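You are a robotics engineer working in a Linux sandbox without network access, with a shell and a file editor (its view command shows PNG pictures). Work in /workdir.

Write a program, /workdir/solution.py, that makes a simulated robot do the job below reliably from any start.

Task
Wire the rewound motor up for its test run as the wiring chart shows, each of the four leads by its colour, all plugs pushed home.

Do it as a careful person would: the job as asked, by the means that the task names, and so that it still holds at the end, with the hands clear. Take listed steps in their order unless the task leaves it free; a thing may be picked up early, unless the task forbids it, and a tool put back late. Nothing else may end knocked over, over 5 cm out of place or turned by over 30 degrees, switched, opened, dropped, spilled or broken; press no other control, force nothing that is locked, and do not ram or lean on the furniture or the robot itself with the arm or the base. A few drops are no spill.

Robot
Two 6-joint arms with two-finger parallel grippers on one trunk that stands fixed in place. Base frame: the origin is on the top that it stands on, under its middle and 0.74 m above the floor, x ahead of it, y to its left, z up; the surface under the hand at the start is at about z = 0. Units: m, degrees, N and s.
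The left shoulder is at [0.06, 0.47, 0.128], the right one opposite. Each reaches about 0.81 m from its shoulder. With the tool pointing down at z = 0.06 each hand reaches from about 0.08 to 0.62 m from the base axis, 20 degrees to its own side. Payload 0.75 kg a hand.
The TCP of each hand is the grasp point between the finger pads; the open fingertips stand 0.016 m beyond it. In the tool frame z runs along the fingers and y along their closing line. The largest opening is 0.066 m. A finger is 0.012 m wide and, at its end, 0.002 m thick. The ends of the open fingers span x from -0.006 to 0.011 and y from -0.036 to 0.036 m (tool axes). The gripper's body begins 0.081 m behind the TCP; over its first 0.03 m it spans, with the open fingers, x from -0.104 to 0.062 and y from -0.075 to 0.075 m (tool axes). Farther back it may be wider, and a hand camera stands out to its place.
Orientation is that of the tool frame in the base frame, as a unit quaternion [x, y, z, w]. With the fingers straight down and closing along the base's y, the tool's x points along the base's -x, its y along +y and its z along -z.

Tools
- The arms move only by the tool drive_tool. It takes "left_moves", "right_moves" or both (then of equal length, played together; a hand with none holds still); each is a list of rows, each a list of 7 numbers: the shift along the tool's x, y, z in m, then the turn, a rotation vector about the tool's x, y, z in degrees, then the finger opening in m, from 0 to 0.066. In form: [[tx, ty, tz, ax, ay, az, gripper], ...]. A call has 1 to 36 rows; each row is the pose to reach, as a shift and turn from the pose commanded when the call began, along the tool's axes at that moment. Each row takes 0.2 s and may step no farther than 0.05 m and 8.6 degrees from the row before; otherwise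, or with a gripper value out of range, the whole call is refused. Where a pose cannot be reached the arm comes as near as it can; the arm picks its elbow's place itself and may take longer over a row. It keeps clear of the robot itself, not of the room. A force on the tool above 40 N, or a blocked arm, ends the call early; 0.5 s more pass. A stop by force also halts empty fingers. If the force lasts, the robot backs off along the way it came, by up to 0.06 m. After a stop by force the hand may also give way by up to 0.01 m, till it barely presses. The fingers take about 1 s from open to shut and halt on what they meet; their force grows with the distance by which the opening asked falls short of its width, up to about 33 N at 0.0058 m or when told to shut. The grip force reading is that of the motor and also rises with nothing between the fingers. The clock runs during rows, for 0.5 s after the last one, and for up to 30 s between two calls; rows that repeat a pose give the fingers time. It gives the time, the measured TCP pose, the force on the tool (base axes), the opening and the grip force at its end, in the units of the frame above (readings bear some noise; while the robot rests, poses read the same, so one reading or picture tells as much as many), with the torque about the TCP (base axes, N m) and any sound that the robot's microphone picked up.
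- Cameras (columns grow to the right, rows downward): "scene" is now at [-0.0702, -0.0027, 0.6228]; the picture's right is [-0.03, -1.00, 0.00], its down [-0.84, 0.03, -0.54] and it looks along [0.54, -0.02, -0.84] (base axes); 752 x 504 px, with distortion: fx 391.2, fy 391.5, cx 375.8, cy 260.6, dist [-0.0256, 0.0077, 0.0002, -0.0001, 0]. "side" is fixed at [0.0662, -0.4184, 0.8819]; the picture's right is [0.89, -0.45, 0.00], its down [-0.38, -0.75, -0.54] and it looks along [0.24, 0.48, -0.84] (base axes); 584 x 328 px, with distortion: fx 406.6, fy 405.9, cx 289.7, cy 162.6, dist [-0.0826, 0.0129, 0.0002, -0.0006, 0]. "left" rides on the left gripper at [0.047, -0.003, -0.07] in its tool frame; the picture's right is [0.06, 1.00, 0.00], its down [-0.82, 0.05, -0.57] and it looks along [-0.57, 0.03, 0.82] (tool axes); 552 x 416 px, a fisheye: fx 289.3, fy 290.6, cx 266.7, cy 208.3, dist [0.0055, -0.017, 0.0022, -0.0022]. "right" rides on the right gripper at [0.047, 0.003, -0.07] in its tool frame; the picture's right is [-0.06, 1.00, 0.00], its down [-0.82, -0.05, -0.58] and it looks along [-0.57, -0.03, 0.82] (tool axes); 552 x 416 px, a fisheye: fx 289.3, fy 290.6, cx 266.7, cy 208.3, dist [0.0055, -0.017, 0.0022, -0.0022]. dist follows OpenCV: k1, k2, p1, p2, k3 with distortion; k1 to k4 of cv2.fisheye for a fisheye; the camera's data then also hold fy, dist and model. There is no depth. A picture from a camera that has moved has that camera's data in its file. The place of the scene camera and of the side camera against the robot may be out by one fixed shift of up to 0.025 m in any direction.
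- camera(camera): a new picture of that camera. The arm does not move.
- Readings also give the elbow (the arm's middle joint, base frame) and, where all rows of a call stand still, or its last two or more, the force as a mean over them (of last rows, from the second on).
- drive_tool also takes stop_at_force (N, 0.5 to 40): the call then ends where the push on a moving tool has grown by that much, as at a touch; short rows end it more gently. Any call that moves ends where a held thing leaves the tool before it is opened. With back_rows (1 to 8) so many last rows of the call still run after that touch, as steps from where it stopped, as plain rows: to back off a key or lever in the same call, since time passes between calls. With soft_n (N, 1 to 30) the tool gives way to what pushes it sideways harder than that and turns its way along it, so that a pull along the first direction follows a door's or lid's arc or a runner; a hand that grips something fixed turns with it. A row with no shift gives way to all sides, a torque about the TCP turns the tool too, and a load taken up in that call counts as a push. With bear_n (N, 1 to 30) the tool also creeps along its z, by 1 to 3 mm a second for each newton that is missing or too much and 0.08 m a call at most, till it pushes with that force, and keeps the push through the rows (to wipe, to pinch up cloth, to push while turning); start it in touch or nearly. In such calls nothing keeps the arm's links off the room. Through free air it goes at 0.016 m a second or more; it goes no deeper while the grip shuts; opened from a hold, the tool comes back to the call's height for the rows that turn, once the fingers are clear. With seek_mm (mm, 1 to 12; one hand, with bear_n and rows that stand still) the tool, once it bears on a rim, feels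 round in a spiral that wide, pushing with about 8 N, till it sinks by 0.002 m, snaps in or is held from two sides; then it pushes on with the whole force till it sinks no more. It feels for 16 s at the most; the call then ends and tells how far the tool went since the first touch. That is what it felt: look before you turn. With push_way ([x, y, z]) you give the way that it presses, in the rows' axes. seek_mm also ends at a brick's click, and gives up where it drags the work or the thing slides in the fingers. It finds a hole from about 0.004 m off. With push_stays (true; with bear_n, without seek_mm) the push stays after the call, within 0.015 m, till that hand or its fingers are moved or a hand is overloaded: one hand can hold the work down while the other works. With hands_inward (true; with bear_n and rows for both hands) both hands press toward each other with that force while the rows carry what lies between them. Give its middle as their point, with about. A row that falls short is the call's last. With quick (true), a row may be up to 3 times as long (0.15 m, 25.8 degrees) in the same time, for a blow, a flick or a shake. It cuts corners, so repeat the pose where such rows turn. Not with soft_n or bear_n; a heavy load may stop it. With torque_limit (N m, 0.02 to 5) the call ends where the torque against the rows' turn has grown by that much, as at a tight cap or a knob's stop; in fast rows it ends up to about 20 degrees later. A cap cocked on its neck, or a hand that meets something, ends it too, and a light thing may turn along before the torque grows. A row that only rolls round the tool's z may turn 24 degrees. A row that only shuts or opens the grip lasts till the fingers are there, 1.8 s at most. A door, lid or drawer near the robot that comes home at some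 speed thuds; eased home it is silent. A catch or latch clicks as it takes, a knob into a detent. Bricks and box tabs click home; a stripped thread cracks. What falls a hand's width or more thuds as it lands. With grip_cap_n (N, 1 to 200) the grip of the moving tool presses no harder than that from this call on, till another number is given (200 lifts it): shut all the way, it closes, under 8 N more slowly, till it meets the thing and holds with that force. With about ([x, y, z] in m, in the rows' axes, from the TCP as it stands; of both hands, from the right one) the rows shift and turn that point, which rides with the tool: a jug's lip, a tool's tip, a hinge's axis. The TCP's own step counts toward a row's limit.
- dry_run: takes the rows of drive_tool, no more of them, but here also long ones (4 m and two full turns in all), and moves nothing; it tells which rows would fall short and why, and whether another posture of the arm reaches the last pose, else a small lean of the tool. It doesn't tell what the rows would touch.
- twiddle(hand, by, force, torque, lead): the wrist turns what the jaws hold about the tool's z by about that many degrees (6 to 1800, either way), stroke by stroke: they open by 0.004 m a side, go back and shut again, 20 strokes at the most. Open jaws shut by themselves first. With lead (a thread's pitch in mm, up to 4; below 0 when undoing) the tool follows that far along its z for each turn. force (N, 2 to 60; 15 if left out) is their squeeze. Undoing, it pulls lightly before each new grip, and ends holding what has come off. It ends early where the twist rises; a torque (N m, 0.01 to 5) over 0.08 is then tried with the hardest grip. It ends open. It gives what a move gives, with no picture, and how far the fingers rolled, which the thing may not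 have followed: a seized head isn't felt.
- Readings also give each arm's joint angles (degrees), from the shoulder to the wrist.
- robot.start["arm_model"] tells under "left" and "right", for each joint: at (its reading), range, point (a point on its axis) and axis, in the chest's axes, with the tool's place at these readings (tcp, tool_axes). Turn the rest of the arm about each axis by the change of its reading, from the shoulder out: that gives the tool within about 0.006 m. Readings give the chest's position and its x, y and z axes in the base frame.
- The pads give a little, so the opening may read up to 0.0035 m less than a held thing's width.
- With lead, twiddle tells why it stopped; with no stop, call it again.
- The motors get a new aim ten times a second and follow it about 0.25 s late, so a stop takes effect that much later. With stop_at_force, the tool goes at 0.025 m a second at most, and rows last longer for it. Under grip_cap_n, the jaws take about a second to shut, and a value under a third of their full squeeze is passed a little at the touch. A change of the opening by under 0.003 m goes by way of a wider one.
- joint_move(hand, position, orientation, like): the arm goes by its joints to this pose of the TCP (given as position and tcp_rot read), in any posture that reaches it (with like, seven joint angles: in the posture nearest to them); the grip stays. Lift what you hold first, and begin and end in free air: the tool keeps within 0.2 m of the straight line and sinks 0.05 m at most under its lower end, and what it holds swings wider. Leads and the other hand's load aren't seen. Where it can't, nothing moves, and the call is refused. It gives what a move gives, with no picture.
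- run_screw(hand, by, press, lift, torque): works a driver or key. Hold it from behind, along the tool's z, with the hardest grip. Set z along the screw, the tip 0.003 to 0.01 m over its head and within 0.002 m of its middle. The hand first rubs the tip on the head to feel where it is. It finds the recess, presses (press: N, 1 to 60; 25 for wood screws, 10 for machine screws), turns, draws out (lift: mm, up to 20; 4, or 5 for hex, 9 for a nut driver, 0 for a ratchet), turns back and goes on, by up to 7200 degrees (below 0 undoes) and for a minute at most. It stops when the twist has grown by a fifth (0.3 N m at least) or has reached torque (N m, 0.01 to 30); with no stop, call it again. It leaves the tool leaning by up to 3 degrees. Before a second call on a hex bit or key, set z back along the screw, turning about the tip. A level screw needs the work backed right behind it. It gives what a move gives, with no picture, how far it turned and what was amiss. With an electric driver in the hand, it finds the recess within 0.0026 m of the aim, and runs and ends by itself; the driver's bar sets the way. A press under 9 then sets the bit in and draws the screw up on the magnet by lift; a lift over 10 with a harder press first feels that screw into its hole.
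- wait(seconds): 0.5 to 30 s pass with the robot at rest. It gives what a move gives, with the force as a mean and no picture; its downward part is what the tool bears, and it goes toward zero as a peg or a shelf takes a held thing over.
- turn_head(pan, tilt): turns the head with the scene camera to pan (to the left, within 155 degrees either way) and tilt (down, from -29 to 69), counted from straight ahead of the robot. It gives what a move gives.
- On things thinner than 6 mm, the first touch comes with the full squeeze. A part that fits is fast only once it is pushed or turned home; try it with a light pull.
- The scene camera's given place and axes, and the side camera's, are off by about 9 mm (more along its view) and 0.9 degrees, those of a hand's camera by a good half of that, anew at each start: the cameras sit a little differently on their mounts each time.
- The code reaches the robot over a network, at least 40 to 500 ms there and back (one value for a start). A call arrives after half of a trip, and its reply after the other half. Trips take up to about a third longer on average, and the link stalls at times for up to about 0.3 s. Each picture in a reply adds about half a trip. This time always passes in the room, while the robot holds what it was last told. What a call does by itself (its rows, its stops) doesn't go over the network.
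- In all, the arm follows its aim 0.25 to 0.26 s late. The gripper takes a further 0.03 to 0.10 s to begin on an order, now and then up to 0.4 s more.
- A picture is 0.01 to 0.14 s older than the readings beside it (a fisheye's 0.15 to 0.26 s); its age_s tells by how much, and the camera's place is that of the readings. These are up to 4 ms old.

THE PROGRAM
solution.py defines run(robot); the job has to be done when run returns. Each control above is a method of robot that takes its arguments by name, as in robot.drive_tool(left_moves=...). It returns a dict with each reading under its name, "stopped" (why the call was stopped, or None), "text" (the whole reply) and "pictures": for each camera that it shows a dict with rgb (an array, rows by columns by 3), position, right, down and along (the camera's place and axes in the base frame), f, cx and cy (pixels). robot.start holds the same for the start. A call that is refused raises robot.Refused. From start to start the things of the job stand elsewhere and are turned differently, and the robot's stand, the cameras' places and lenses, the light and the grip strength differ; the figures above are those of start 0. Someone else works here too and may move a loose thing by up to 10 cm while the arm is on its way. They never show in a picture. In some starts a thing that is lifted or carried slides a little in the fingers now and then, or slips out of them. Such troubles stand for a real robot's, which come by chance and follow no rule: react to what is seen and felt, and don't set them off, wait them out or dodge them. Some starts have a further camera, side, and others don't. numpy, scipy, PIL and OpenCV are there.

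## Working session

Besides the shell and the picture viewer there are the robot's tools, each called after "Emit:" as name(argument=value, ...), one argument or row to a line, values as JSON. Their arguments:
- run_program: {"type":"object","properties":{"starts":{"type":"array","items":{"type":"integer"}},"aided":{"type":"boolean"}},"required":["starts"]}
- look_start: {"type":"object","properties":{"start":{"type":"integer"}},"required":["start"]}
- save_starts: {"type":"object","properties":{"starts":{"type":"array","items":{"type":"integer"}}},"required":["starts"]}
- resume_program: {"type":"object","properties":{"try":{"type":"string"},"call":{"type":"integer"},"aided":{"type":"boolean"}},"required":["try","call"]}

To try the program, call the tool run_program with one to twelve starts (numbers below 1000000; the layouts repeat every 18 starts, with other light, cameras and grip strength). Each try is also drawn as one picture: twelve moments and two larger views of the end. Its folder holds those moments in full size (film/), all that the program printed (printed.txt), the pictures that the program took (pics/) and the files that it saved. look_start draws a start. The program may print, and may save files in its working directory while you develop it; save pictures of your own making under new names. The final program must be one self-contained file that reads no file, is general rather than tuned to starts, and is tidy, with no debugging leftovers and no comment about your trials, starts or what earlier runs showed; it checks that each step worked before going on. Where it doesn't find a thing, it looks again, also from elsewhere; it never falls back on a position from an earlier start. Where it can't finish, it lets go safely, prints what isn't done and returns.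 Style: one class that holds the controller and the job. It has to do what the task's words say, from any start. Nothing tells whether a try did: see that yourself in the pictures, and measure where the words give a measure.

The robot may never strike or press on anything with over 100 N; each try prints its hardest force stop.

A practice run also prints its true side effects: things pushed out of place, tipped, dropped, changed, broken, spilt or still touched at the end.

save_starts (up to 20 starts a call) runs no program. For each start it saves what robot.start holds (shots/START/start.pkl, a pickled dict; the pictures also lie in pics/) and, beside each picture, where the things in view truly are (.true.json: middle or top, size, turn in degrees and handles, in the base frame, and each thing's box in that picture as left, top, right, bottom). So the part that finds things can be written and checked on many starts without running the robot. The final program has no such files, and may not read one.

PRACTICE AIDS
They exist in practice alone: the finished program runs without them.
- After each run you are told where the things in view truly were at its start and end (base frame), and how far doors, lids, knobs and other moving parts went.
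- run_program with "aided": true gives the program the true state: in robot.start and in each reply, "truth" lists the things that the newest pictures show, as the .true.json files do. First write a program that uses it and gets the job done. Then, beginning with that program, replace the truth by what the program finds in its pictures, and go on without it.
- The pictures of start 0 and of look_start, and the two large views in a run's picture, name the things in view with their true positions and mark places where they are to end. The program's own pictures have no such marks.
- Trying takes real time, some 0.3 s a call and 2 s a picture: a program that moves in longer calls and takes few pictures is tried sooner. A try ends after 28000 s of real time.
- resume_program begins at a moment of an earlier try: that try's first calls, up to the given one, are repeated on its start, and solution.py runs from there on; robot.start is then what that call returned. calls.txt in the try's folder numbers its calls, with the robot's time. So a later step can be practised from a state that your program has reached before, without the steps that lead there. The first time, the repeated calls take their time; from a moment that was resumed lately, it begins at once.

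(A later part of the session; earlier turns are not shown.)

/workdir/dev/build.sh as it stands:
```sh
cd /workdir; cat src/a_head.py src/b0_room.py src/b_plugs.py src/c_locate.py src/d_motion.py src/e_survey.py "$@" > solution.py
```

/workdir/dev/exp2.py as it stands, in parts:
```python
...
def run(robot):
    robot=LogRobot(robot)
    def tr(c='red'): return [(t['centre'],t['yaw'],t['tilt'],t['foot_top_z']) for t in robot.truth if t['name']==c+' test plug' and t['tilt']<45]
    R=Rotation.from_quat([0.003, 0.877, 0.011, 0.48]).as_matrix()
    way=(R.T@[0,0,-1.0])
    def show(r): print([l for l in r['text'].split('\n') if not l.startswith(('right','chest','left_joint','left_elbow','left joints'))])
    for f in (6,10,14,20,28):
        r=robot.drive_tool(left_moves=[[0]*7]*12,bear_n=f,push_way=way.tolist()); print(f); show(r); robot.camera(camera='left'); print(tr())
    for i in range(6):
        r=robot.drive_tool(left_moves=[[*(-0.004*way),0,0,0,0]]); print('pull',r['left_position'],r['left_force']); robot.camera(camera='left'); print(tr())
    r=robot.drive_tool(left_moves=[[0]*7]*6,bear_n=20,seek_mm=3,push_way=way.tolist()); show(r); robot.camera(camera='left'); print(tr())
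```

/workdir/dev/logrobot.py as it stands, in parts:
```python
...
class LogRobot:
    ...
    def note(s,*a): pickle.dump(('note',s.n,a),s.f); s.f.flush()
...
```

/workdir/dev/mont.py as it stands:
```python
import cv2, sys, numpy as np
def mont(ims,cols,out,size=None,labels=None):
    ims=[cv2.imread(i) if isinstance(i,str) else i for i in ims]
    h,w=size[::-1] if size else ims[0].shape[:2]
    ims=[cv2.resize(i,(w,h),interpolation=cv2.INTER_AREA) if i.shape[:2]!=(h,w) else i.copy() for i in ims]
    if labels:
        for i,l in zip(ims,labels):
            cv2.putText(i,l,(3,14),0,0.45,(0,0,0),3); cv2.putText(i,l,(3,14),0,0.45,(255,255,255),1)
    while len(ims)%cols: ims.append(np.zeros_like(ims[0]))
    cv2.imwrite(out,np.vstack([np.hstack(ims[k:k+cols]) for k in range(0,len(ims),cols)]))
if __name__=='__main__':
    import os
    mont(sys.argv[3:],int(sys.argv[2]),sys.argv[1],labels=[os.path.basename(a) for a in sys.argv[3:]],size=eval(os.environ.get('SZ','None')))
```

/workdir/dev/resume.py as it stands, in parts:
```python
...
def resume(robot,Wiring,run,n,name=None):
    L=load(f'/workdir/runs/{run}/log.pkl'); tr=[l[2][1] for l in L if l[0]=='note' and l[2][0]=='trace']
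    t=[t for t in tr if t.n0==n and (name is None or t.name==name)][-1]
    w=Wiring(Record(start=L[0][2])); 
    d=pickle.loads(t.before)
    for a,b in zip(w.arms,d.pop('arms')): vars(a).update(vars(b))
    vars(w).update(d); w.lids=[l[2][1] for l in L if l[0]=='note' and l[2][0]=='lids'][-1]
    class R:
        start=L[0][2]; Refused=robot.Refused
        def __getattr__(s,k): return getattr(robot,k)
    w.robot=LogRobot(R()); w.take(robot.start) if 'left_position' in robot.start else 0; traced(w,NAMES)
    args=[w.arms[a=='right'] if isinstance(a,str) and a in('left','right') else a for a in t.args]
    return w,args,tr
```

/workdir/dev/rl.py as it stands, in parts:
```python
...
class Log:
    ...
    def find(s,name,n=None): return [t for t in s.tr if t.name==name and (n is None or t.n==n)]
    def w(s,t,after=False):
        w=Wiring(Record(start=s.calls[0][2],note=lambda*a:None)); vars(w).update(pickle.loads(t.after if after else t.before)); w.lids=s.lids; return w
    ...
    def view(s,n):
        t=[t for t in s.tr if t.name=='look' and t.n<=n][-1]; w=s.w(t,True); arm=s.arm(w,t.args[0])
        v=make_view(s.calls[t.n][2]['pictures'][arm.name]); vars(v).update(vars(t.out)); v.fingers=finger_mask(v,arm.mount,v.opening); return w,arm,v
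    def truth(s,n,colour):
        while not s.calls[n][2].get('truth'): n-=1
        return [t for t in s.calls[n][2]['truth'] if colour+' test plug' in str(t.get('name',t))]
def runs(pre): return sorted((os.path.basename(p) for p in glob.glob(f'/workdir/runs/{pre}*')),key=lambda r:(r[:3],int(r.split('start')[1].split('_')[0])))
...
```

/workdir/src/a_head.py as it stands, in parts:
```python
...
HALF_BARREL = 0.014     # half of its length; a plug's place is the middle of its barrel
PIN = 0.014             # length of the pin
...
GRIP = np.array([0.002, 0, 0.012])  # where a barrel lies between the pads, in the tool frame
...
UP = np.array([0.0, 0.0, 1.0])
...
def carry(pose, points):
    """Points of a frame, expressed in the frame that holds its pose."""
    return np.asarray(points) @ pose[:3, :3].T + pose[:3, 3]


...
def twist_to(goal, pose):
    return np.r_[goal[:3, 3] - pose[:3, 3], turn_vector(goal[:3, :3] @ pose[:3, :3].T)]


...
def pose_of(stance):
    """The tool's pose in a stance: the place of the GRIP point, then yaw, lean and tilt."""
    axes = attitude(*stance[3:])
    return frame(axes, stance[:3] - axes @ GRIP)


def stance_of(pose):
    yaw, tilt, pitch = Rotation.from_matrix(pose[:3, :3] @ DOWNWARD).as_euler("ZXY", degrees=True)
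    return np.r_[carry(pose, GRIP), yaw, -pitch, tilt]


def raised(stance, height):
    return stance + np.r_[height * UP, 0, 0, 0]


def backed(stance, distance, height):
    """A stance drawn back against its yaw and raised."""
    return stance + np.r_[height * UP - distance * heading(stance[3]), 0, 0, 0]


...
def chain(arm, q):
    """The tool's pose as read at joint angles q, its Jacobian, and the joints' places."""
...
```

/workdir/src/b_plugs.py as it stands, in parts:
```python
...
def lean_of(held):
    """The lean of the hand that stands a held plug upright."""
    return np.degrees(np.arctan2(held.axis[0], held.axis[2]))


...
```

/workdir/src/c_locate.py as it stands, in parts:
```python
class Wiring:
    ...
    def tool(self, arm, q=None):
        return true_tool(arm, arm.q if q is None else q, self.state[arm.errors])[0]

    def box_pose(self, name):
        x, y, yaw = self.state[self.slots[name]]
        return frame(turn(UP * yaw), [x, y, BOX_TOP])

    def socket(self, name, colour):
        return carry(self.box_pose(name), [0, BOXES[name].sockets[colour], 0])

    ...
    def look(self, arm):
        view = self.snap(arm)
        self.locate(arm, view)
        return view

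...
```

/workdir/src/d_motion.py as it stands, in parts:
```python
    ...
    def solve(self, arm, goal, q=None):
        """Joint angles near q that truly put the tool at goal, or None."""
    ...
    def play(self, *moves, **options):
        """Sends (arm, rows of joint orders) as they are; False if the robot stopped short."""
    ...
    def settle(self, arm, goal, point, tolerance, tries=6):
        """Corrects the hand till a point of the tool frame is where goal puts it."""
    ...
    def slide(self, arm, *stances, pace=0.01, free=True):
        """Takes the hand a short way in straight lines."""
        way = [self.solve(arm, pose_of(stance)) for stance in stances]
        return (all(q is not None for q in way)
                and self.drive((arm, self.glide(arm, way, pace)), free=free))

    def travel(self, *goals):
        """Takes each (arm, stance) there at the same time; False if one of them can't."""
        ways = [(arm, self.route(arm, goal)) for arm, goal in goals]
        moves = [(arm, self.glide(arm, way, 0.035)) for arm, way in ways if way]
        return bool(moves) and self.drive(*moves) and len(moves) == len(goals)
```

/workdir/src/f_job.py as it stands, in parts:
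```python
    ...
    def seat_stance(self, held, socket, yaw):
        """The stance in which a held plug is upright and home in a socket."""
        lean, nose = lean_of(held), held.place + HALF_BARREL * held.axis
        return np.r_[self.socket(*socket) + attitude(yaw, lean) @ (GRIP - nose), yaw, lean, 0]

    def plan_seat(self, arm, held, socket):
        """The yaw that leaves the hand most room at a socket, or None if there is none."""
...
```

Emit:
resume_program(
  try="010_start22",
  call=19,
  aided=true,
)

```text
start 22: the program ran to its end; ended at 67 s after 25 calls; force stops 1, the hardest at 44 N; side effects: none; picture: runs/011_start22/film.png
truly, at the start (base frame, m): red test lead middle [0.28, 0.311, 0.004]; red test plug middle [0.172, 0.323, 0.006], turned -88.0 degrees; red test plug middle [0.175, 0.282, 0.006], turned -85.0 degrees; black test lead middle [0.347, 0.36, 0.003]; black test plug middle [0.259, 0.432, 0.006], turned -122.0 degrees; black test plug middle [0.255, 0.397, 0.006], turned -127.0 degrees; yellow test lead middle [0.303, -0.319, 0.003]; yellow test plug middle [0.195, -0.33, 0.006], turned -73.0 degrees; yellow test plug middle [0.207, -0.37, 0.006], turned -73.0 degrees; blue test lead middle [0.171, -0.158, 0.003]; blue test plug middle [0.098, -0.096, 0.006], turned -70.0 degrees; blue test plug middle [0.112, -0.135, 0.006], turned -70.0 degrees; wiring chart middle [0.571, -0.007, 0.133], turned -90.0 degrees
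truly, at the end (base frame, m): red test lead middle [0.28, 0.311, 0.004]; red test plug middle [0.172, 0.323, 0.006], turned -88.0 degrees; red test plug middle [0.175, 0.282, 0.006], turned -85.0 degrees; black test lead middle [0.347, 0.36, 0.003]; black test plug middle [0.259, 0.432, 0.006], turned -122.0 degrees; black test plug middle [0.255, 0.397, 0.006], turned -127.0 degrees; yellow test lead middle [0.303, -0.319, 0.003]; yellow test plug middle [0.195, -0.33, 0.006], turned -73.0 degrees; yellow test plug middle [0.207, -0.37, 0.006], turned -73.0 degrees; blue test lead middle [0.171, -0.158, 0.003]; blue test plug middle [0.098, -0.096, 0.006], turned -70.0 degrees; blue test plug middle [0.112, -0.135, 0.006], turned -70.0 degrees; wiring chart middle [0.571, -0.007, 0.133], turned -90.0 degrees
stop stopped in row 3 (left hand): the force on the tool passed its limit at 44 N (the readings are from after the stop); the commanded pose is now the measured one
```

```bash
cd /workdir/dev && cat > t27.py <<'EOF'
from rl import *
np.set_printoptions(precision=2)
g=Log(sys.argv[1]); w=g.w(g.tr[0]); arm=w.arms[0]
for t in g.find('travel'): print(t.n,t.out)
for l in g.notes:
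    if l[2][0]=='k':
        _,d,o,q,r=l[2]; W=np.r_[r.get('left_mean force',r['left_force']),r['left_torque']]
        print(l[1],d,np.array(r['left_position'])*1e3,W,'tau',chain(arm,q)[1].T@W,'e',np.degrees(o-q))
EOF
python3 t27.py 011_start22; python3 - <<'EOF'
import sys; sys.path.insert(0,'/workdir/dev')
from rl import *
g=Log('011_start22')
for n,c in enumerate(g.calls):
    if c[0]=='drive_tool': print(n,c[2]['left_position'],c[2]['left_force'],np.array(c[1]['left_moves'][-1])*1e3)
EOF
```

```text
2 True
9 False
7 [0, 0, -4] [205.8 201.8  51.8] [-13.42  12.33  25.49   0.16   0.2    0.08] tau [ 1.72 -5.56  0.05  0.31  3.15 -0.06] e [-0.39  2.08  0.    0.04 -1.38  0.27]
8 [0, 0, -8] [205.8 202.1  51.9] [-17.89  17.31  33.45   0.04   0.06  -0.09] tau [ 2.36 -7.36  0.34  0.3   4.28 -0.08] e [0. 0. 0. 0. 0. 0.]
14 [0, 0, -4] [193.3  46.5  51.6] [ 1.3   4.6   1.5  -0.05  0.11 -0.1 ] tau [-1.06 -0.31  1.03  0.37  0.76  0.01] e [ 0.59  5.11 -4.37 -1.04  1.82  1.79]
15 [0, 0, -8] [193.2  46.3  51.7] [ 1.2   4.5   1.2   0.    0.18 -0.11] tau [-1.   -0.16  1.09  0.44  0.66 -0.05] e [ 0.58  5.63 -4.35 -1.12  1.63  2.27]
16 [0, 0, -12] [193.2  46.3  51.4] [ 1.7   5.1   1.1  -0.01  0.11 -0.02] tau [-1.38 -0.06  1.3   0.52  0.87 -0.  ] e [ 0.58  6.1  -4.37 -1.2   1.44  2.62]
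18 [-6, 0, -12] [193.   46.   51.7] [ 1.5   2.8   0.9  -0.02  0.08 -0.01] tau [-1.   -0.17  0.66  0.23  0.53  0.01] e [ 1.31  6.21 -4.56 -0.61  1.95  2.68]
19 [6, 0, -12] [202.9  44.7  51.8] [-0.47  1.32  1.78  0.03 -0.07  0.13] tau [-0.12 -0.6   0.07  0.02  0.54  0.02] e [ 1.07  5.95 -4.18 -0.52  1.67  2.49]
20 [0, 6, -12] [199.7  49.5  48. ] [ 0.01 -3.02 -0.49 -0.03  0.01 -0.15] tau [ 0.57 -0.07 -0.82 -0.46 -0.6  -0.03] e [ 1.44  5.28 -3.83 -0.23  1.95  2.87]
21 [0, -6, -12] [198.8  40.4  51.4] [ 1.2   5.15  1.61 -0.05  0.04 -0.17] tau [-1.06 -0.32  1.15  0.33  0.86 -0.02] e [ 1.25  6.28 -4.94 -0.35  2.1   2.17]
22 [0, 0, -12] [199.   45.5  48.3] [-0.36 -3.16 -0.54 -0.02 -0.01  0.03] tau [ 0.56 -0.05 -0.84 -0.33 -0.52  0.03] e [ 1.32  5.51 -4.27 -0.43  1.81  2.71]
24 [0, 0, -6] [198.8  46.   48.5] [ 0.   -3.83 -2.66 -0.06  0.07 -0.11] tau [ 0.64  0.71 -0.68 -0.22 -1.03  0.01] e [ 1.27  4.74 -4.25 -0.37  1.99  2.45]
1 [0.1785, 0.2139, 0.1218] [0.3, 0.2, 2.1] [    -7.3    -53.     103.6  -3274.3 -63131.8   7128.2      0. ]
2 [0.176, 0.2045, 0.1059] [0.1, -0.9, 1.4] [    11.3     -9.5     10.     268.1 -11035.5    806.9      0. ]
4 [0.2051, 0.2009, 0.058] [-1.3, -0.3, 2.6] [  22.    -1.1   54.5   26.3 -119.4 -717.7    0. ]
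5 [0.2057, 0.2016, 0.0519] [-6.7, 5.9, 15.5] [  7.1  -0.3   5.2  -8.3 226.8 -66.1   0. ]
7 [0.2058, 0.2018, 0.0518] [-13.7, 12.8, 25.4] [ 3.2 -0.   2.4 -0.2  5.8  1.3  0. ]
8 [0.2058, 0.2021, 0.0519] [-2.2, 1.9, 3.3] [ 3.3  0.   2.4 -1.  17.4  3.8  0. ]
9 [0.2037, 0.2004, 0.0838] [-0.2, 0.7, -4.2] [ -31.    -4.6  -22.4  323.6 1338.1 -160.2    0. ]
11 [0.1938, 0.0467, 0.0526] [0.6, 5.2, 1.1] [    33.5   -160.5     29.1  -7379.3 -15063.   -2099.6      0. ]
12 [0.1934, 0.0467, 0.0516] [1.6, 5.1, 2.1] [   8.9   -4.8    2.2  -77.  -855.8 -418.2    0. ]
14 [0.1933, 0.0465, 0.0516] [1.3, 4.6, 1.5] [ 3.7 -0.   1.4 -0.3  0.7  0.1  0. ]
15 [0.1932, 0.0463, 0.0517] [1.2, 4.5, 1.2] [ 3.7  0.   1.4 -1.   2.1  0.3  0. ]
16 [0.1932, 0.0463, 0.0514] [1.7, 5.1, 1.1] [ 3.8  0.1  1.4 -1.6  3.5  0.5  0. ]
18 [0.193, 0.046, 0.0517] [1.5, 2.8, 0.9] [  2.1   0.2  -5.6   0.7 -18.4  -2.2   0. ]
19 [0.2029, 0.0447, 0.0518] [0.6, 1.2, 2.4] [-4.1 -0.3 11.2 -2.  37.7  9.4  0. ]
20 [0.1997, 0.0495, 0.048] [1.0, -2.2, -0.2] [  1.9   6.1  -5.5  -3.3 -13.4  -6.7   0. ]
21 [0.1988, 0.0404, 0.0514] [0.5, 5.4, 1.9] [  0.3 -12.   -0.2   7.  -10.4  -1.    0. ]
22 [0.199, 0.0455, 0.0483] [-0.2, -2.9, -0.3] [-0.1  6.   0.1 -2.4  4.4  0.5  0. ]
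24 [0.1988, 0.046, 0.0485] [-0.2, -3.4, -3.1] [-5.6 -0.1 -2.1  2.2 -4.7 -0.7  0. ]
25 [0.2008, 0.0449, 0.1016] [1.3, 0.7, -3.9] [  -53.8    -1.5   -21.3   613.8   720.5 -1357.2     0. ]
```

```bash
cd /workdir && cat > dev/exp4.py <<'EOF'


def run(robot):
    import sys; sys.path.insert(0,'/workdir/dev')
    from resume import resume
    w,args,tr=resume(robot,Wiring,'010_start22',19)
    arm=w.arms[0]; arm.grip=0.0; K=np.array([250,153,150,100,130,50.])
    for box,lean,yaw in(('supply',55,-8),('motor',45,-30)):
        p=carry(w.box_pose(box),[-0.02,0,0]); st=np.r_[p+0.012*UP,yaw,lean,0]
        w.travel((arm,backed(st,0.03,0.05))); w.look(arm); w.slide(arm,st); w.slide(arm,raised(st,-0.005),free=False); w.look(arm)
        o=arm.q
        for d in([0,0,5],[0,0,10],[0,0,20],[-7,0,20],[7,0,20],[0,7,20],[0,-7,20],[0,0,20],[0,0,5]):
            T,J,_=chain(arm,o); r=T[:3,:3]@[.0084,0,.016]; q=o-J.T@np.r_[d,np.cross(r,d)]/K
            ok=w.play((arm,[q]*16)); w.robot.note('k',d,arm.order,arm.q,w.reply)
            if not ok: print('stop',w.reply['stopped']); break
            if d==[0,0,20]: w.look(arm)
        w.slide(arm,raised(st,0.03))
EOF
sh dev/build.sh src/f_job.py dev/exp4.py
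```

```text
(no output)
```

Emit:
resume_program(
  try="010_start22",
  call=19,
  aided=true,
)

```text
start 22: the program ran to its end; ended at 116 s after 35 calls; force stops 0; side effects: none; picture: runs/012_start22/film.png
truly, at the start (base frame, m): red test lead middle [0.28, 0.311, 0.004]; red test plug middle [0.172, 0.323, 0.006], turned -88.0 degrees; red test plug middle [0.175, 0.282, 0.006], turned -85.0 degrees; black test lead middle [0.347, 0.36, 0.003]; black test plug middle [0.259, 0.432, 0.006], turned -122.0 degrees; black test plug middle [0.255, 0.397, 0.006], turned -127.0 degrees; yellow test lead middle [0.303, -0.319, 0.003]; yellow test plug middle [0.195, -0.33, 0.006], turned -73.0 degrees; yellow test plug middle [0.207, -0.37, 0.006], turned -73.0 degrees; blue test lead middle [0.171, -0.158, 0.003]; blue test plug middle [0.098, -0.096, 0.006], turned -70.0 degrees; blue test plug middle [0.112, -0.135, 0.006], turned -70.0 degrees; wiring chart middle [0.571, -0.007, 0.133], turned -90.0 degrees
truly, at the end (base frame, m): red test lead middle [0.28, 0.311, 0.004]; red test plug middle [0.172, 0.323, 0.006], turned -88.0 degrees; red test plug middle [0.175, 0.282, 0.006], turned -85.0 degrees; black test lead middle [0.347, 0.36, 0.003]; black test plug middle [0.259, 0.432, 0.006], turned -122.0 degrees; black test plug middle [0.255, 0.397, 0.006], turned -127.0 degrees; yellow test lead middle [0.303, -0.319, 0.003]; yellow test plug middle [0.195, -0.33, 0.006], turned -73.0 degrees; yellow test plug middle [0.207, -0.37, 0.006], turned -73.0 degrees; blue test lead middle [0.171, -0.158, 0.003]; blue test plug middle [0.098, -0.096, 0.006], turned -70.0 degrees; blue test plug middle [0.112, -0.135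, 0.006], turned -70.0 degrees; wiring chart middle [0.571, -0.007, 0.133], turned -90.0 degrees
```

```bash
cd /workdir/dev && cat > t27.py <<'EOF'
from rl import *
np.set_printoptions(precision=2)
g=Log(sys.argv[1]); w=g.w(g.tr[0]); arm=w.arms[0]; E=[];Tq=[]
for l in g.notes:
    if l[2][0]=='k':
        _,d,o,q,r=l[2]; W=np.r_[r.get('left_mean force',r['left_force']),r['left_torque']]; E.append(o-q); Tq.append(chain(arm,q)[1].T@W)
        print(l[1],d,np.array(r['left_position'])*1e3,W,'tau',Tq[-1],'e',np.degrees(o-q))
E=np.array(E);Tq=np.array(Tq)
print([np.polyfit(-E[:,j],Tq[:,j],1) for j in range(6)])
for t in g.find('look'):
    a,b=g.w(t),g.w(t,True); d=twist_to(b.tool(b.arms[0]),a.tool(a.arms[0])); print(t.n,len(t.out.marks),d[:3]*1e3,np.degrees(d[3:]),carry(b.tool(b.arms[0]),[.0084,0,.016])*1e3)
EOF
python3 t27.py 012_start22
```

```text
7 [0, 0, 5] [206.4 201.7  52. ] [-2.53 -2.39  3.51  0.    0.01  0.07] tau [ 0.96 -1.1  -1.54 -0.45 -0.07  0.04] e [-0.04  0.47  0.03  0.95 -0.25 -0.57]
8 [0, 0, 10] [206.4 201.7  51.9] [-0.45 -1.96  9.47 -0.1   0.04 -0.07] tau [ 0.48 -2.71 -2.46 -1.12  0.81  0.04] e [-0.04  0.91  0.37  1.21 -0.59 -0.37]
9 [0, 0, 20] [206.4 201.7  51.7] [-0.92 -7.21 21.11 -0.17 -0.19  0.14] tau [ 1.16 -6.18 -6.45 -2.79  1.93  0.2 ] e [-0.22  1.87  0.68  2.48 -1.1  -0.67]
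11 [-7, 0, 20] [206.4 201.8  51.7] [-3.07 -5.92 19.24 -0.17  0.08 -0.1 ] tau [ 1.79 -5.62 -5.71 -2.41  1.29  0.09] e [-0.67  1.8   0.75  2.29 -0.86 -0.8 ]
12 [7, 0, 20] [206.4 201.7  51.7] [ 3.37 -2.42 22.78 -0.13 -0.18 -0.09] tau [-0.46 -6.18 -4.82 -2.65  3.04  0.03] e [ 0.18  1.76  0.63  2.79 -1.57 -0.75]
13 [0, 7, 20] [206.4 201.6  51.8] [-1.6   9.03 21.43  0.01 -0.03 -0.16] tau [-0.73 -4.86 -0.35 -0.69  3.52 -0.1 ] e [ 0.09  1.47 -0.    1.37 -1.73 -0.13]
14 [0, -7, 20] [206.4 201.8  51.6] [ -3.55 -11.16  25.37  -0.23  -0.01   0.02] tau [ 2.56 -7.66 -8.73 -3.61  1.55  0.2 ] e [-0.55  1.93  1.73  3.14 -0.93 -0.74]
15 [0, 0, 20] [206.4 201.7  51.7] [-2.75 -2.16 22.96 -0.09 -0.23 -0.05] tau [ 1.1  -6.19 -4.84 -2.35  2.53  0.02] e [-0.31  1.71  0.72  2.56 -1.32 -0.51]
17 [0, 0, 5] [206.4 201.7  51.9] [-2.94  3.26  7.37 -0.01  0.07 -0.09] tau [ 0.4  -1.69 -0.13 -0.09  0.89 -0.04] e [-0.16  0.22  0.13  0.96 -0.6  -0.47]
24 [0, 0, 5] [195.9  40.2  52.8] [-0.91 -2.96  4.17 -0.1   0.08 -0.05] tau [ 0.84 -2.13 -2.34 -0.5  -0.52  0.05] e [-0.09  0.72  0.18  0.84 -0.02 -0.21]
25 [0, 0, 10] [195.9  40.3  52.7] [ 0.46 -7.65 10.   -0.14 -0.1  -0.04] tau [ 0.88 -5.07 -5.76 -1.57 -0.67  0.02] e [-0.19  1.56  0.48  1.94 -0.03 -0.66]
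26 [0, 0, 20] [196.   40.2  52.5] [  1.51 -10.43  23.21  -0.31  -0.08  -0.05] tau [  0.82 -11.21 -10.81  -2.96  -0.5    0.12] e [-0.18  3.17  1.65  2.45 -0.22 -0.49]
28 [-7, 0, 20] [196.   40.3  52.5] [-4.5  -9.46 24.39 -0.24  0.08  0.02] tau [  3.2  -11.55 -10.65  -2.49  -1.08   0.19] e [-0.95  3.12  1.51  2.62  0.16 -0.65]
29 [7, 0, 20] [195.9  40.2  52.4] [ 5.24 -6.06 23.81 -0.28 -0.15 -0.17] tau [ -1.26 -11.12  -9.48  -3.04   0.67  -0.01] e [ 0.38  3.09  1.67  3.17 -0.85 -0.6 ]
30 [0, 7, 20] [195.9  40.2  52.5] [-0.74  4.23 24.76 -0.06 -0.14 -0.15] tau [ -0.11 -10.52  -5.89  -1.96   1.48  -0.12] e [-0.05  2.85  0.75  2.22 -0.91 -0.13]
31 [0, -7, 20] [195.9  40.3  52.4] [  0.59 -21.6   26.56  -0.41  -0.17   0.14] tau [  2.54 -13.6  -15.75  -4.02  -1.85   0.29] e [-0.56  3.33  2.44  3.62  0.16 -1.05]
32 [0, 0, 20] [195.9  40.3  52.4] [ 0.23 -6.67 24.79 -0.26 -0.15 -0.2 ] tau [  1.01 -11.55  -9.88  -2.91  -0.03  -0.04] e [-0.35  3.09  1.53  3.13 -0.42 -0.8 ]
34 [0, 0, 5] [195.8  40.3  52.7] [-0.79 -1.27  6.47 -0.09  0.01 -0.14] tau [ 0.65 -3.   -2.43 -0.69 -0.17 -0.04] e [-0.27  0.64  0.08  1.43 -0.24 -0.39]
[array([194.59,   0.13]), array([216.44,   0.3 ]), array([322.44,  -1.21]), array([75.75,  0.86]), array([144.39,  -0.87]), array([17.23, -0.12])]
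3 25 [-0.14  0.02 -0.2 ] [ 0.07  0.36 -0.07] [188.69 199.2   94.78]
6 7 [0.09 0.01 0.17] [-0.   -0.01  0.  ] [217.67 195.37  40.03]
10 7 [0.09 0.16 0.07] [ 0.01 -0.    0.  ] [218.09 195.41  40.01]
16 0 [-0.01  0.   -0.01] [-0. -0.  0.] [218.18 195.46  40.02]
20 21 [0.31 0.17 0.04] [-0.06 -0.01  0.1 ] [178.77  50.04  94.16]
23 12 [-0.5  -0.35  0.19] [-0.02  0.01 -0.02] [204.79  33.62  41.72]
27 10 [-0.   -0.05  0.1 ] [-0.02  0.01  0.  ] [204.52  34.93  39.71]
33 10 [0.03 0.03 0.1 ] [ 0.01  0.   -0.01] [204.5   34.94  39.76]
```

```bash
cd /workdir && cat > dev/exp5.py <<'EOF'

STIFFNESS=np.array([195,210,320,75,140,17.])
def run(robot):
    import sys; sys.path.insert(0,'/workdir/dev')
    from resume import resume
    w,args,tr=resume(robot,Wiring,'010_start22',44,'push')
    arm=w.arms[0]; held=[t for t in tr if t.name=='held_plug' and t.n<=44][-1].out; socket=('supply','red')
    yaw=w.plan_seat(arm,held,socket); tip=held.place+(HALF_BARREL+PIN)*held.axis
    def step(off,z,F):
        st=raised(w.seat_stance(held,socket,yaw),PIN+z)+np.r_[off,0,0,0,0]; q=w.solve(arm,pose_of(st)); T,J,_=chain(arm,q)
        lev=J.T@np.r_[UP,np.cross(T[:3,:3]@tip,UP)]; way=np.clip(np.linalg.solve(J,np.r_[-UP,0,0,0])/0.3,-1,1)
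        w.play((arm,[q+arm.droop+arm.slack*way-lev*F/STIFFNESS]*2)); p=carry(w.tool(arm),tip)-w.socket(*socket)
        Fa=F+(p[2]-z)/(lev@(lev/STIFFNESS))
        w.robot.note('s',f"z{z*1e3:.1f} F{F:.1f} -> {(p*1e3).round(1)} g{((stance_of(w.tool(arm))-st)[:2]*1e3).round(1)} Fa{Fa:.1f} {w.reply.get('left_mean force')} {w.reply.get('heard','')}")
        return p[2],Fa
    def lk():
        w.look(arm); t=min((t for t in w.robot.truth if t['name']=='red test plug'),key=lambda t:-t['centre'][2]); w.robot.note('s',f"   truth {t['centre']} {t['tilt']}")
    for off in ([0,0],[-1,0],[-2,0],[-3,0],[1,0],[-1,1],[-1,-1],[-1,0]):
        off=np.array(off)*1e-3; st=raised(w.seat_stance(held,socket,yaw),PIN)+np.r_[off,0,0,0,0]
        w.slide(arm,raised(st,.006),free=False); w.slide(arm,raised(st,.003)); w.settle(arm,pose_of(raised(st,.002)),tip,[.0005,.0005,.002],3)
        w.robot.note('s',f"== {off*1e3} {((carry(w.tool(arm),tip)-w.socket(*socket))*1e3).round(1)}")
        z,F=step(off,0,0)
        for k in range(3):
            z,F=step(off,z-.0007,np.clip(F+1.5,0,5))
            if z<-.003: break
        lk()
    for k in range(16):
        z,F=step(off,z-.0007,np.clip(F+2,0,22))
        if k%3==2: lk()
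        if 'snap' in w.sounds: break
    lk()
EOF
sh dev/build.sh src/f_job.py dev/exp5.py; cat > dev/sn.py <<'EOF'
from rl import *
for l in Log(runs(sys.argv[1])[-1]).notes:
    if l[2][0]=='s': print(l[1],l[2][1])
EOF
```

```text
(no output)
```

Emit:
resume_program(
  try="010_start22",
  call=44,
  aided=true,
)

```text
start 22: the program crashed; ended at 73 s after 0 calls; force stops 0; side effects: tw red lead a is still touched; picture: runs/013_start22/film.png
truly, at the start (base frame, m): red test lead middle [0.28, 0.311, 0.004]; red test plug middle [0.172, 0.323, 0.006], turned -88.0 degrees; red test plug middle [0.175, 0.282, 0.006], turned -85.0 degrees; black test lead middle [0.347, 0.36, 0.003]; black test plug middle [0.259, 0.432, 0.006], turned -122.0 degrees; black test plug middle [0.255, 0.397, 0.006], turned -127.0 degrees; yellow test lead middle [0.303, -0.319, 0.003]; yellow test plug middle [0.195, -0.33, 0.006], turned -73.0 degrees; yellow test plug middle [0.207, -0.37, 0.006], turned -73.0 degrees; blue test lead middle [0.171, -0.158, 0.003]; blue test plug middle [0.098, -0.096, 0.006], turned -70.0 degrees; blue test plug middle [0.112, -0.135, 0.006], turned -70.0 degrees; wiring chart middle [0.571, -0.007, 0.133], turned -90.0 degrees
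truly, at the end (base frame, m): red test lead middle [0.303, 0.224, 0.063]; red test plug middle [0.232, 0.206, 0.062], turned -89.0 degrees; red test plug middle [0.198, 0.266, 0.01], turned -101.0 degrees; black test lead middle [0.347, 0.36, 0.003]; black test plug middle [0.259, 0.432, 0.006], turned -122.0 degrees; black test plug middle [0.255, 0.397, 0.006], turned -127.0 degrees; yellow test lead middle [0.303, -0.319, 0.003]; yellow test plug middle [0.195, -0.33, 0.006], turned -73.0 degrees; yellow test plug middle [0.207, -0.37, 0.006], turned -73.0 degrees; blue test lead middle [0.171, -0.158, 0.003]; blue test plug middle [0.098, -0.096, 0.006], turned -70.0 degrees; blue test plug middle [0.112, -0.135, 0.006], turned -70.0 degrees; slot insulator middle [0.181, 0.556, 0.028], turned 0.0 degrees; knurled lock nut middle [0.265, 0.58, 0.007], turned -90.0 degrees; slot insulator middle [0.181, 0.59, 0.028], turned 0.0 degrees; wiring chart middle [0.571, -0.007, 0.133], turned -90.0 degrees
Traceback (most recent call last):
  File "solution.py", line 1313, in run
    w,args,tr=resume(robot,Wiring,'010_start22',44,'push')
              ~~~~~~^^^^^^^^^^^^^^^^^^^^^^^^^^^^^^^^^^^^^^
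  File "/workdir/dev/resume.py", line 6, in resume
    t=[t for t in tr if t.n0==n and (name is None or t.name==name)][-1]
      ~~~~~~~~~~~~~~~~~~~~~~~~~~~~~~~~~~~~~~~~~~~~~~~~~~~~~~~~~~~~~^^^^
IndexError: list index out of range
```

```bash
cd /workdir/dev && python3 sn.py 013
```

```text
Traceback (most recent call last):
  File "/workdir/dev/sn.py", line 2, in <module>
    for l in Log(runs(sys.argv[1])[-1]).notes:
             ~~~^^^^^^^^^^^^^^^^^^^^^^^
  File "/workdir/dev/rl.py", line 12, in __init__
    s.run=run; L=load(f'/workdir/runs/{run}/log.pkl'); s.calls=[l for l in L if l[0]!='note']
                 ~~~~^^^^^^^^^^^^^^^^^^^^^^^^^^^^^^^^
  File "/workdir/dev/logrobot.py", line 38, in load
    with open(f,'rb') as h:
         ~~~~^^^^^^^^
FileNotFoundError: [Errno 2] No such file or directory: '/workdir/runs/013_start22/log.pkl'
```

```bash
cd /workdir && sed -i "s/22',44,'push'/22',43,'push'/" dev/exp5.py && sh dev/build.sh src/f_job.py dev/exp5.py; cd dev; python3 -c "
from rl import *
g=Log('010_start22'); print([(t.n0,t.n) for t in g.find('push')])"
```

```text
[(43, 45), (72, 73), (98, 99), (130, 132), (159, 160), (186, 187), (212, 213), (236, 237), (260, 261), (289, 290), (335, 336)]
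```

Emit:
resume_program(
  try="010_start22",
  call=43,
  aided=true,
)

```text
start 22: the program ran to its end; ended at 124 s after 78 calls; force stops 0; side effects: tw red lead a is still touched; picture: runs/014_start22/film.png
truly, at the start (base frame, m): red test lead middle [0.28, 0.311, 0.004]; red test plug middle [0.172, 0.323, 0.006], turned -88.0 degrees; red test plug middle [0.175, 0.282, 0.006], turned -85.0 degrees; black test lead middle [0.347, 0.36, 0.003]; black test plug middle [0.259, 0.432, 0.006], turned -122.0 degrees; black test plug middle [0.255, 0.397, 0.006], turned -127.0 degrees; yellow test lead middle [0.303, -0.319, 0.003]; yellow test plug middle [0.195, -0.33, 0.006], turned -73.0 degrees; yellow test plug middle [0.207, -0.37, 0.006], turned -73.0 degrees; blue test lead middle [0.171, -0.158, 0.003]; blue test plug middle [0.098, -0.096, 0.006], turned -70.0 degrees; blue test plug middle [0.112, -0.135, 0.006], turned -70.0 degrees; wiring chart middle [0.571, -0.007, 0.133], turned -90.0 degrees
truly, at the end (base frame, m): red test lead middle [0.284, 0.222, 0.072]; red test plug middle [0.235, 0.211, 0.053], turned -93.0 degrees; red test plug middle [0.181, 0.267, 0.01], turned -68.0 degrees; black test lead middle [0.347, 0.36, 0.003]; black test plug middle [0.259, 0.432, 0.006], turned -122.0 degrees; black test plug middle [0.255, 0.397, 0.006], turned -127.0 degrees; yellow test lead middle [0.303, -0.319, 0.003]; yellow test plug middle [0.195, -0.33, 0.006], turned -73.0 degrees; yellow test plug middle [0.207, -0.37, 0.006], turned -73.0 degrees; blue test lead middle [0.171, -0.158, 0.003]; blue test plug middle [0.098, -0.096, 0.006], turned -70.0 degrees; blue test plug middle [0.112, -0.135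, 0.006], turned -70.0 degrees; slot insulator middle [0.181, 0.556, 0.028], turned 0.0 degrees; knurled lock nut middle [0.265, 0.58, 0.007], turned -90.0 degrees; slot insulator middle [0.181, 0.59, 0.028], turned 0.0 degrees; wiring chart middle [0.571, -0.007, 0.133], turned -90.0 degrees
```

```bash
cd /workdir/dev && python3 sn.py 014
```

```text
3 == [0. 0.] [-0.2  0.2  1.5]
4 z0.0 F0.0 -> [-0.1 -0.6  0.1] g[-0.1 -0.5] Fa0.1 None 
5 z-0.6 F1.6 -> [-0.1 -0.  -1.2] g[-0.1 -0. ] Fa0.7 None 
6 z-1.9 F2.2 -> [ 0.1 -0.5 -2.6] g[ 0.1 -0.4] Fa1.2 None 
7 z-3.3 F2.7 -> [ 0.2 -0.2 -3.7] g[ 0.2 -0.2] Fa2.1 None 
8    truth [0.236, 0.211, 0.063] 1
13 == [-1.  0.] [-1.2 -1.8  2.8]
14 z0.0 F0.0 -> [-1.6  0.3  0.1] g[-0.6  0.2] Fa0.1 None 
15 z-0.6 F1.6 -> [-1.   0.2 -1.3] g[-0.1  0.1] Fa0.6 None 
16 z-2.0 F2.1 -> [-0.8  0.1 -1.6] g[ 0.1 -0. ] Fa2.7 None 
17 z-2.3 F4.2 -> [-0.3 -0.3 -2.6] g[ 0.6 -0.3] Fa3.8 None 
18    truth [0.235, 0.211, 0.064] 0
21 == [-2.  0.] [-1.7 -0.2  2.6]
22 z0.0 F0.0 -> [-2.  -0.5  0.1] g[ 0.1 -0.5] Fa0.2 None 
23 z-0.6 F1.7 -> [-1.9  0.3 -0.9] g[0.1 0.3] Fa1.3 None 
24 z-1.6 F2.8 -> [-1.5 -0.1 -1.5] g[ 0.4 -0.1] Fa2.8 None 
25 z-2.2 F4.3 -> [-0.9  0.1 -2.7] g[1. 0.] Fa3.7 None 
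26    truth [0.235, 0.211, 0.064] 1
28 == [-3.  0.] [-3.   0.3  3.4]
29 z0.0 F0.0 -> [-2.6  0.1 -0.3] g[ 0.4 -0.1] Fa-0.4 None 
30 z-1.0 F1.1 -> [-2.4  0.2 -1.1] g[0.6 0.1] Fa0.8 None 
31 z-1.8 F2.3 -> [-1.8  0.2 -2. ] g[1.  0.2] Fa2.1 None 
32 z-2.7 F3.6 -> [-1.4  0.  -3.9] g[ 1.4 -0.1] Fa1.8 None 
33    truth [0.234, 0.211, 0.062] 2
36 == [1. 0.] [1.2 0.3 1.3]
37 z0.0 F0.0 -> [ 0.9  0.5 -0.5] g[-0.1  0.4] Fa-0.7 None 
38 z-1.2 F0.8 -> [ 1.   0.3 -0.8] g[0.  0.4] Fa1.4 None 
39 z-1.5 F2.9 -> [ 1.4  0.1 -1.1] g[0.2 0.2] Fa3.4 None 
40 z-1.8 F4.9 -> [ 1.3  0.  -1.1] g[0.2 0.1] Fa6.0 None 
41    truth [0.237, 0.211, 0.065] 2
45 == [-1.  1.] [-1.   1.2  2.2]
46 z0.0 F0.0 -> [-1.3  0.1  0.2] g[-0.2 -0.8] Fa0.3 None 
47 z-0.5 F1.8 -> [-1.4  1.1 -1. ] g[-0.3  0. ] Fa1.1 None 
48 z-1.7 F2.6 -> [-1.4  0.6 -2. ] g[-0.3 -0.3] Fa2.0 None 
49 z-2.7 F3.5 -> [-1.2  0.3 -2.8] g[-0.2 -0.6] Fa3.5 None 
50    truth [0.234, 0.211, 0.064] 2
55 == [-1. -1.] [-0.8 -0.8  2.6]
56 z0.0 F0.0 -> [-1.3 -1.6  0.4] g[-0.3 -0.5] Fa0.6 None 
57 z-0.3 F2.1 -> [-1.4  0.1 -1.3] g[-0.4  1. ] Fa0.7 None 
58 z-2.0 F2.2 -> [-1.2 -0.2 -2.3] g[-0.2  0.8] Fa1.7 None 
59 z-3.0 F3.2 -> [-1.2 -0.3 -3.6] g[-0.2  0.8] Fa2.2 None 
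60    truth [0.234, 0.211, 0.063] 2
64 == [-1.  0.] [-0.6  0.2  1.7]
65 z0.0 F0.0 -> [-0.  0. -1.] g[0.9 0.1] Fa-1.6 None 
66 z-1.7 F0.0 -> [ 0.1  0.4 -1.5] g[1.  0.6] Fa0.4 None 
67 z-2.2 F1.9 -> [ 0.3  0.5 -1.7] g[1.1 0.7] Fa2.6 None 
68 z-2.4 F4.1 -> [ 0.1  0.3 -2. ] g[0.9 0.5] Fa4.7 None 
69    truth [0.235, 0.211, 0.065] 2
70 z-2.7 F6.7 -> [-0.6 -0.3 -5.1] g[ 0.4 -0.3] Fa3.1 None 
71 z-5.8 F5.1 -> [-0.6 -0.2 -7.3] g[ 0.5 -0.3] Fa2.9 None 
72 z-8.0 F4.9 -> [-0.4 -0.2 -8.8] g[ 0.7 -0.1] Fa3.7 None 
73    truth [0.235, 0.211, 0.058] 1
74 z-9.5 F5.7 -> [-0.5 -0.3 -9.8] g[ 0.5 -0.2] Fa5.2 None 
75 z-10.5 F7.2 -> [ -0.6  -0.3 -12.4] g[ 0.3 -0.2] Fa4.3 None 
76 z-13.1 F6.3 -> [ -0.5  -0.2 -13.5] g[ 0.4 -0.2] Fa5.6 None snap
77    truth [0.235, 0.211, 0.053] 0
78    truth [0.235, 0.211, 0.053] 0
```

```bash
cd /workdir/dev && cat > t28.py <<'EOF'
from rl import *
from t25 import true_socket
D=[]
for run in [r for p in sys.argv[1:] for r in runs(p)]:
    g=Log(run); H_=g.find('held_plug')
    for i,t in enumerate(H_):
        if not t.kw: continue
        rec=Record(run=run,n=t.n,prior=t.args[2],views=[])
        for u in [t]+[x for x in H_[i+1:i+3] if not x.kw and x.n<t.n+9]:
            w,arm,v=g.view(u.n); T=w.tool(arm); c=carry(T,GRIP); tr=min(g.truth(u.n,t.args[2].colour),key=lambda x:np.linalg.norm(x['centre']-c))
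            v.rgb=v.rgb.astype(np.uint8); del v.fingers
            rec.views.append(Record(v=v,T=T,mount=arm.mount,tr=tr,out=u.out,lean=stance_of(T)[4]))
        a=rec.views[0]; rec.true=a.lean+a.tr['tilt']
        rec.up=[(round(b.lean-b.tr['tilt']),round(b.lean+b.tr['tilt'])) for b in rec.views[2:]]
        D.append(rec)
pickle.dump(D,open('../v/held.pkl','wb'))
for k,r in enumerate(D): print(f"{r.run[9:]}/{r.n} {r.prior.colour[:3]} p{lean_of(r.prior):.0f} f{lean_of(r.views[0].out) if r.views[0].out else 0:.0f} t{r.true:.0f} {r.up}",end='\n' if k%4==3 else ' | ')
EOF
python3 t28.py 010
```

```text
0/31 red p63 f64 t65 [(58, 70)] | 0/63 red p56 f50 t55 [(42, 58)] | 0/86 red p63 f50 t49 [(50, 50)] | 0/133 red p64 f62 t64 [(60, 64)]
0/158 bla p53 f54 t55 [(52, 56)] | 0/219 bla p54 f44 t44 [] | 0/257 yel p54 f53 t55 [(52, 56)] | 0/282 yel p69 f69 t70 [(67, 71)]
0/306 blu p59 f59 t60 [(56, 60)] | 0/334 blu p86 f76 t75 [(75, 77)] | 5/31 red p55 f53 t55 [(50, 56)] | 5/62 red p59 f48 t54 [(42, 54)]
5/93 red p54 f49 t55 [(42, 56)] | 5/126 red p59 f56 t50 [(53, 59)] | 5/150 red p65 f59 t66 [(52, 66)] | 5/178 bla p53 f53 t55 [(50, 56)]
5/202 bla p59 f48 t44 [(44, 52)] | 5/234 bla p63 f43 t48 [(37, 49)] | 5/261 yel p56 f55 t55 [(56, 56)] | 5/287 yel p75 f74 t75 [(72, 76)]
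5/314 blu p74 f65 t76 [(54, 76)] | 5/344 blu p53 f53 t55 [(48, 58)] | 5/377 blu p59 f64 t65 [(59, 69)] | 5/412 blu p53 f54 t56 [(52, 56)]
16/32 red p59 f60 t61 [(59, 61)] | 16/62 red p86 f80 t77 [(78, 82)] | 16/92 bla p53 f54 t55 [(52, 56)] | 16/124 bla p56 f54 t55 [(52, 56)]
16/153 bla p58 f60 t62 [(58, 62)] | 16/184 bla p54 f54 t55 [(54, 56)] | 16/211 yel p59 f59 t60 [(57, 61)] | 16/240 yel p53 f54 t55 [(53, 55)]
16/263 blu p55 f53 t55 [(51, 55)] | 16/296 blu p64 f63 t64 [(61, 65)] | 16/328 blu p55 f47 t47 [(44, 48)] | 16/352 blu p70 f70 t70 [(67, 71)]
19/32 red p53 f54 t56 [(54, 56)] | 19/65 red p59 f60 t61 [(58, 62)] | 19/88 red p52 f51 t53 [(49, 53)] | 19/112 bla p60 f59 t60 [(58, 60)]
19/136 bla p91 f84 t90 [] | 19/154 bla p60 f65 t67 [(63, 67)] | 19/187 bla p60 f0 t60 [] | 19/204 bla p58 f57 t58 []
19/236 yel p53 f52 t55 [(49, 55)] | 19/262 yel p75 f84 t67 [] | 19/280 yel p58 f59 t61 [(57, 61)] | 19/304 blu p55 f53 t55 [(50, 56)]
19/327 blu p53 f52 t55 [(49, 55)] | 20/31 red p55 f54 t55 [(53, 55)] | 20/54 red p55 f46 t46 [(42, 50)] | 20/89 bla p76 f71 t75 [(66, 76)]
20/119 bla p55 f55 t56 [(53, 57)] | 20/149 bla p54 f53 t55 [(50, 56)] | 20/181 bla p55 f52 t53 [(50, 54)] | 20/209 bla p57 f54 t45 [(45, 65)]
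20/232 yel p55 f61 t56 [(56, 68)] | 20/263 yel p55 f58 t43 [(44, 72)] | 20/291 yel p73 f73 t74 [(71, 75)] | 20/321 yel p55 f54 t56 [(53, 57)]
20/346 yel p60 f68 t69 [(66, 70)] | 20/370 blu p59 f59 t60 [(57, 61)] | 20/399 blu p62 f68 t69 [(66, 70)] | 20/423 blu p58 f58 t60 [(55, 61)]
22/32 red p54 f54 t55 [(53, 55)] | 22/65 red p54 f54 t55 [(51, 55)] | 22/89 red p87 f67 t68 [(65, 69)] | 22/119 red p55 f54 t55 [(52, 56)]
22/152 red p54 f55 t56 [(53, 57)] | 22/177 bla p55 f49 t55 [(42, 56)] | 22/205 bla p63 f45 t44 [(45, 45)] | 22/229 yel p53 f54 t55 [(52, 56)]
22/253 yel p70 f70 t70 [(70, 70)] | 22/278 blu p59 f59 t60 [(57, 61)] | 22/306 blu p92 f87 t90 [] | 22/325 blu p75 f55 t59 [(50, 60)]
```

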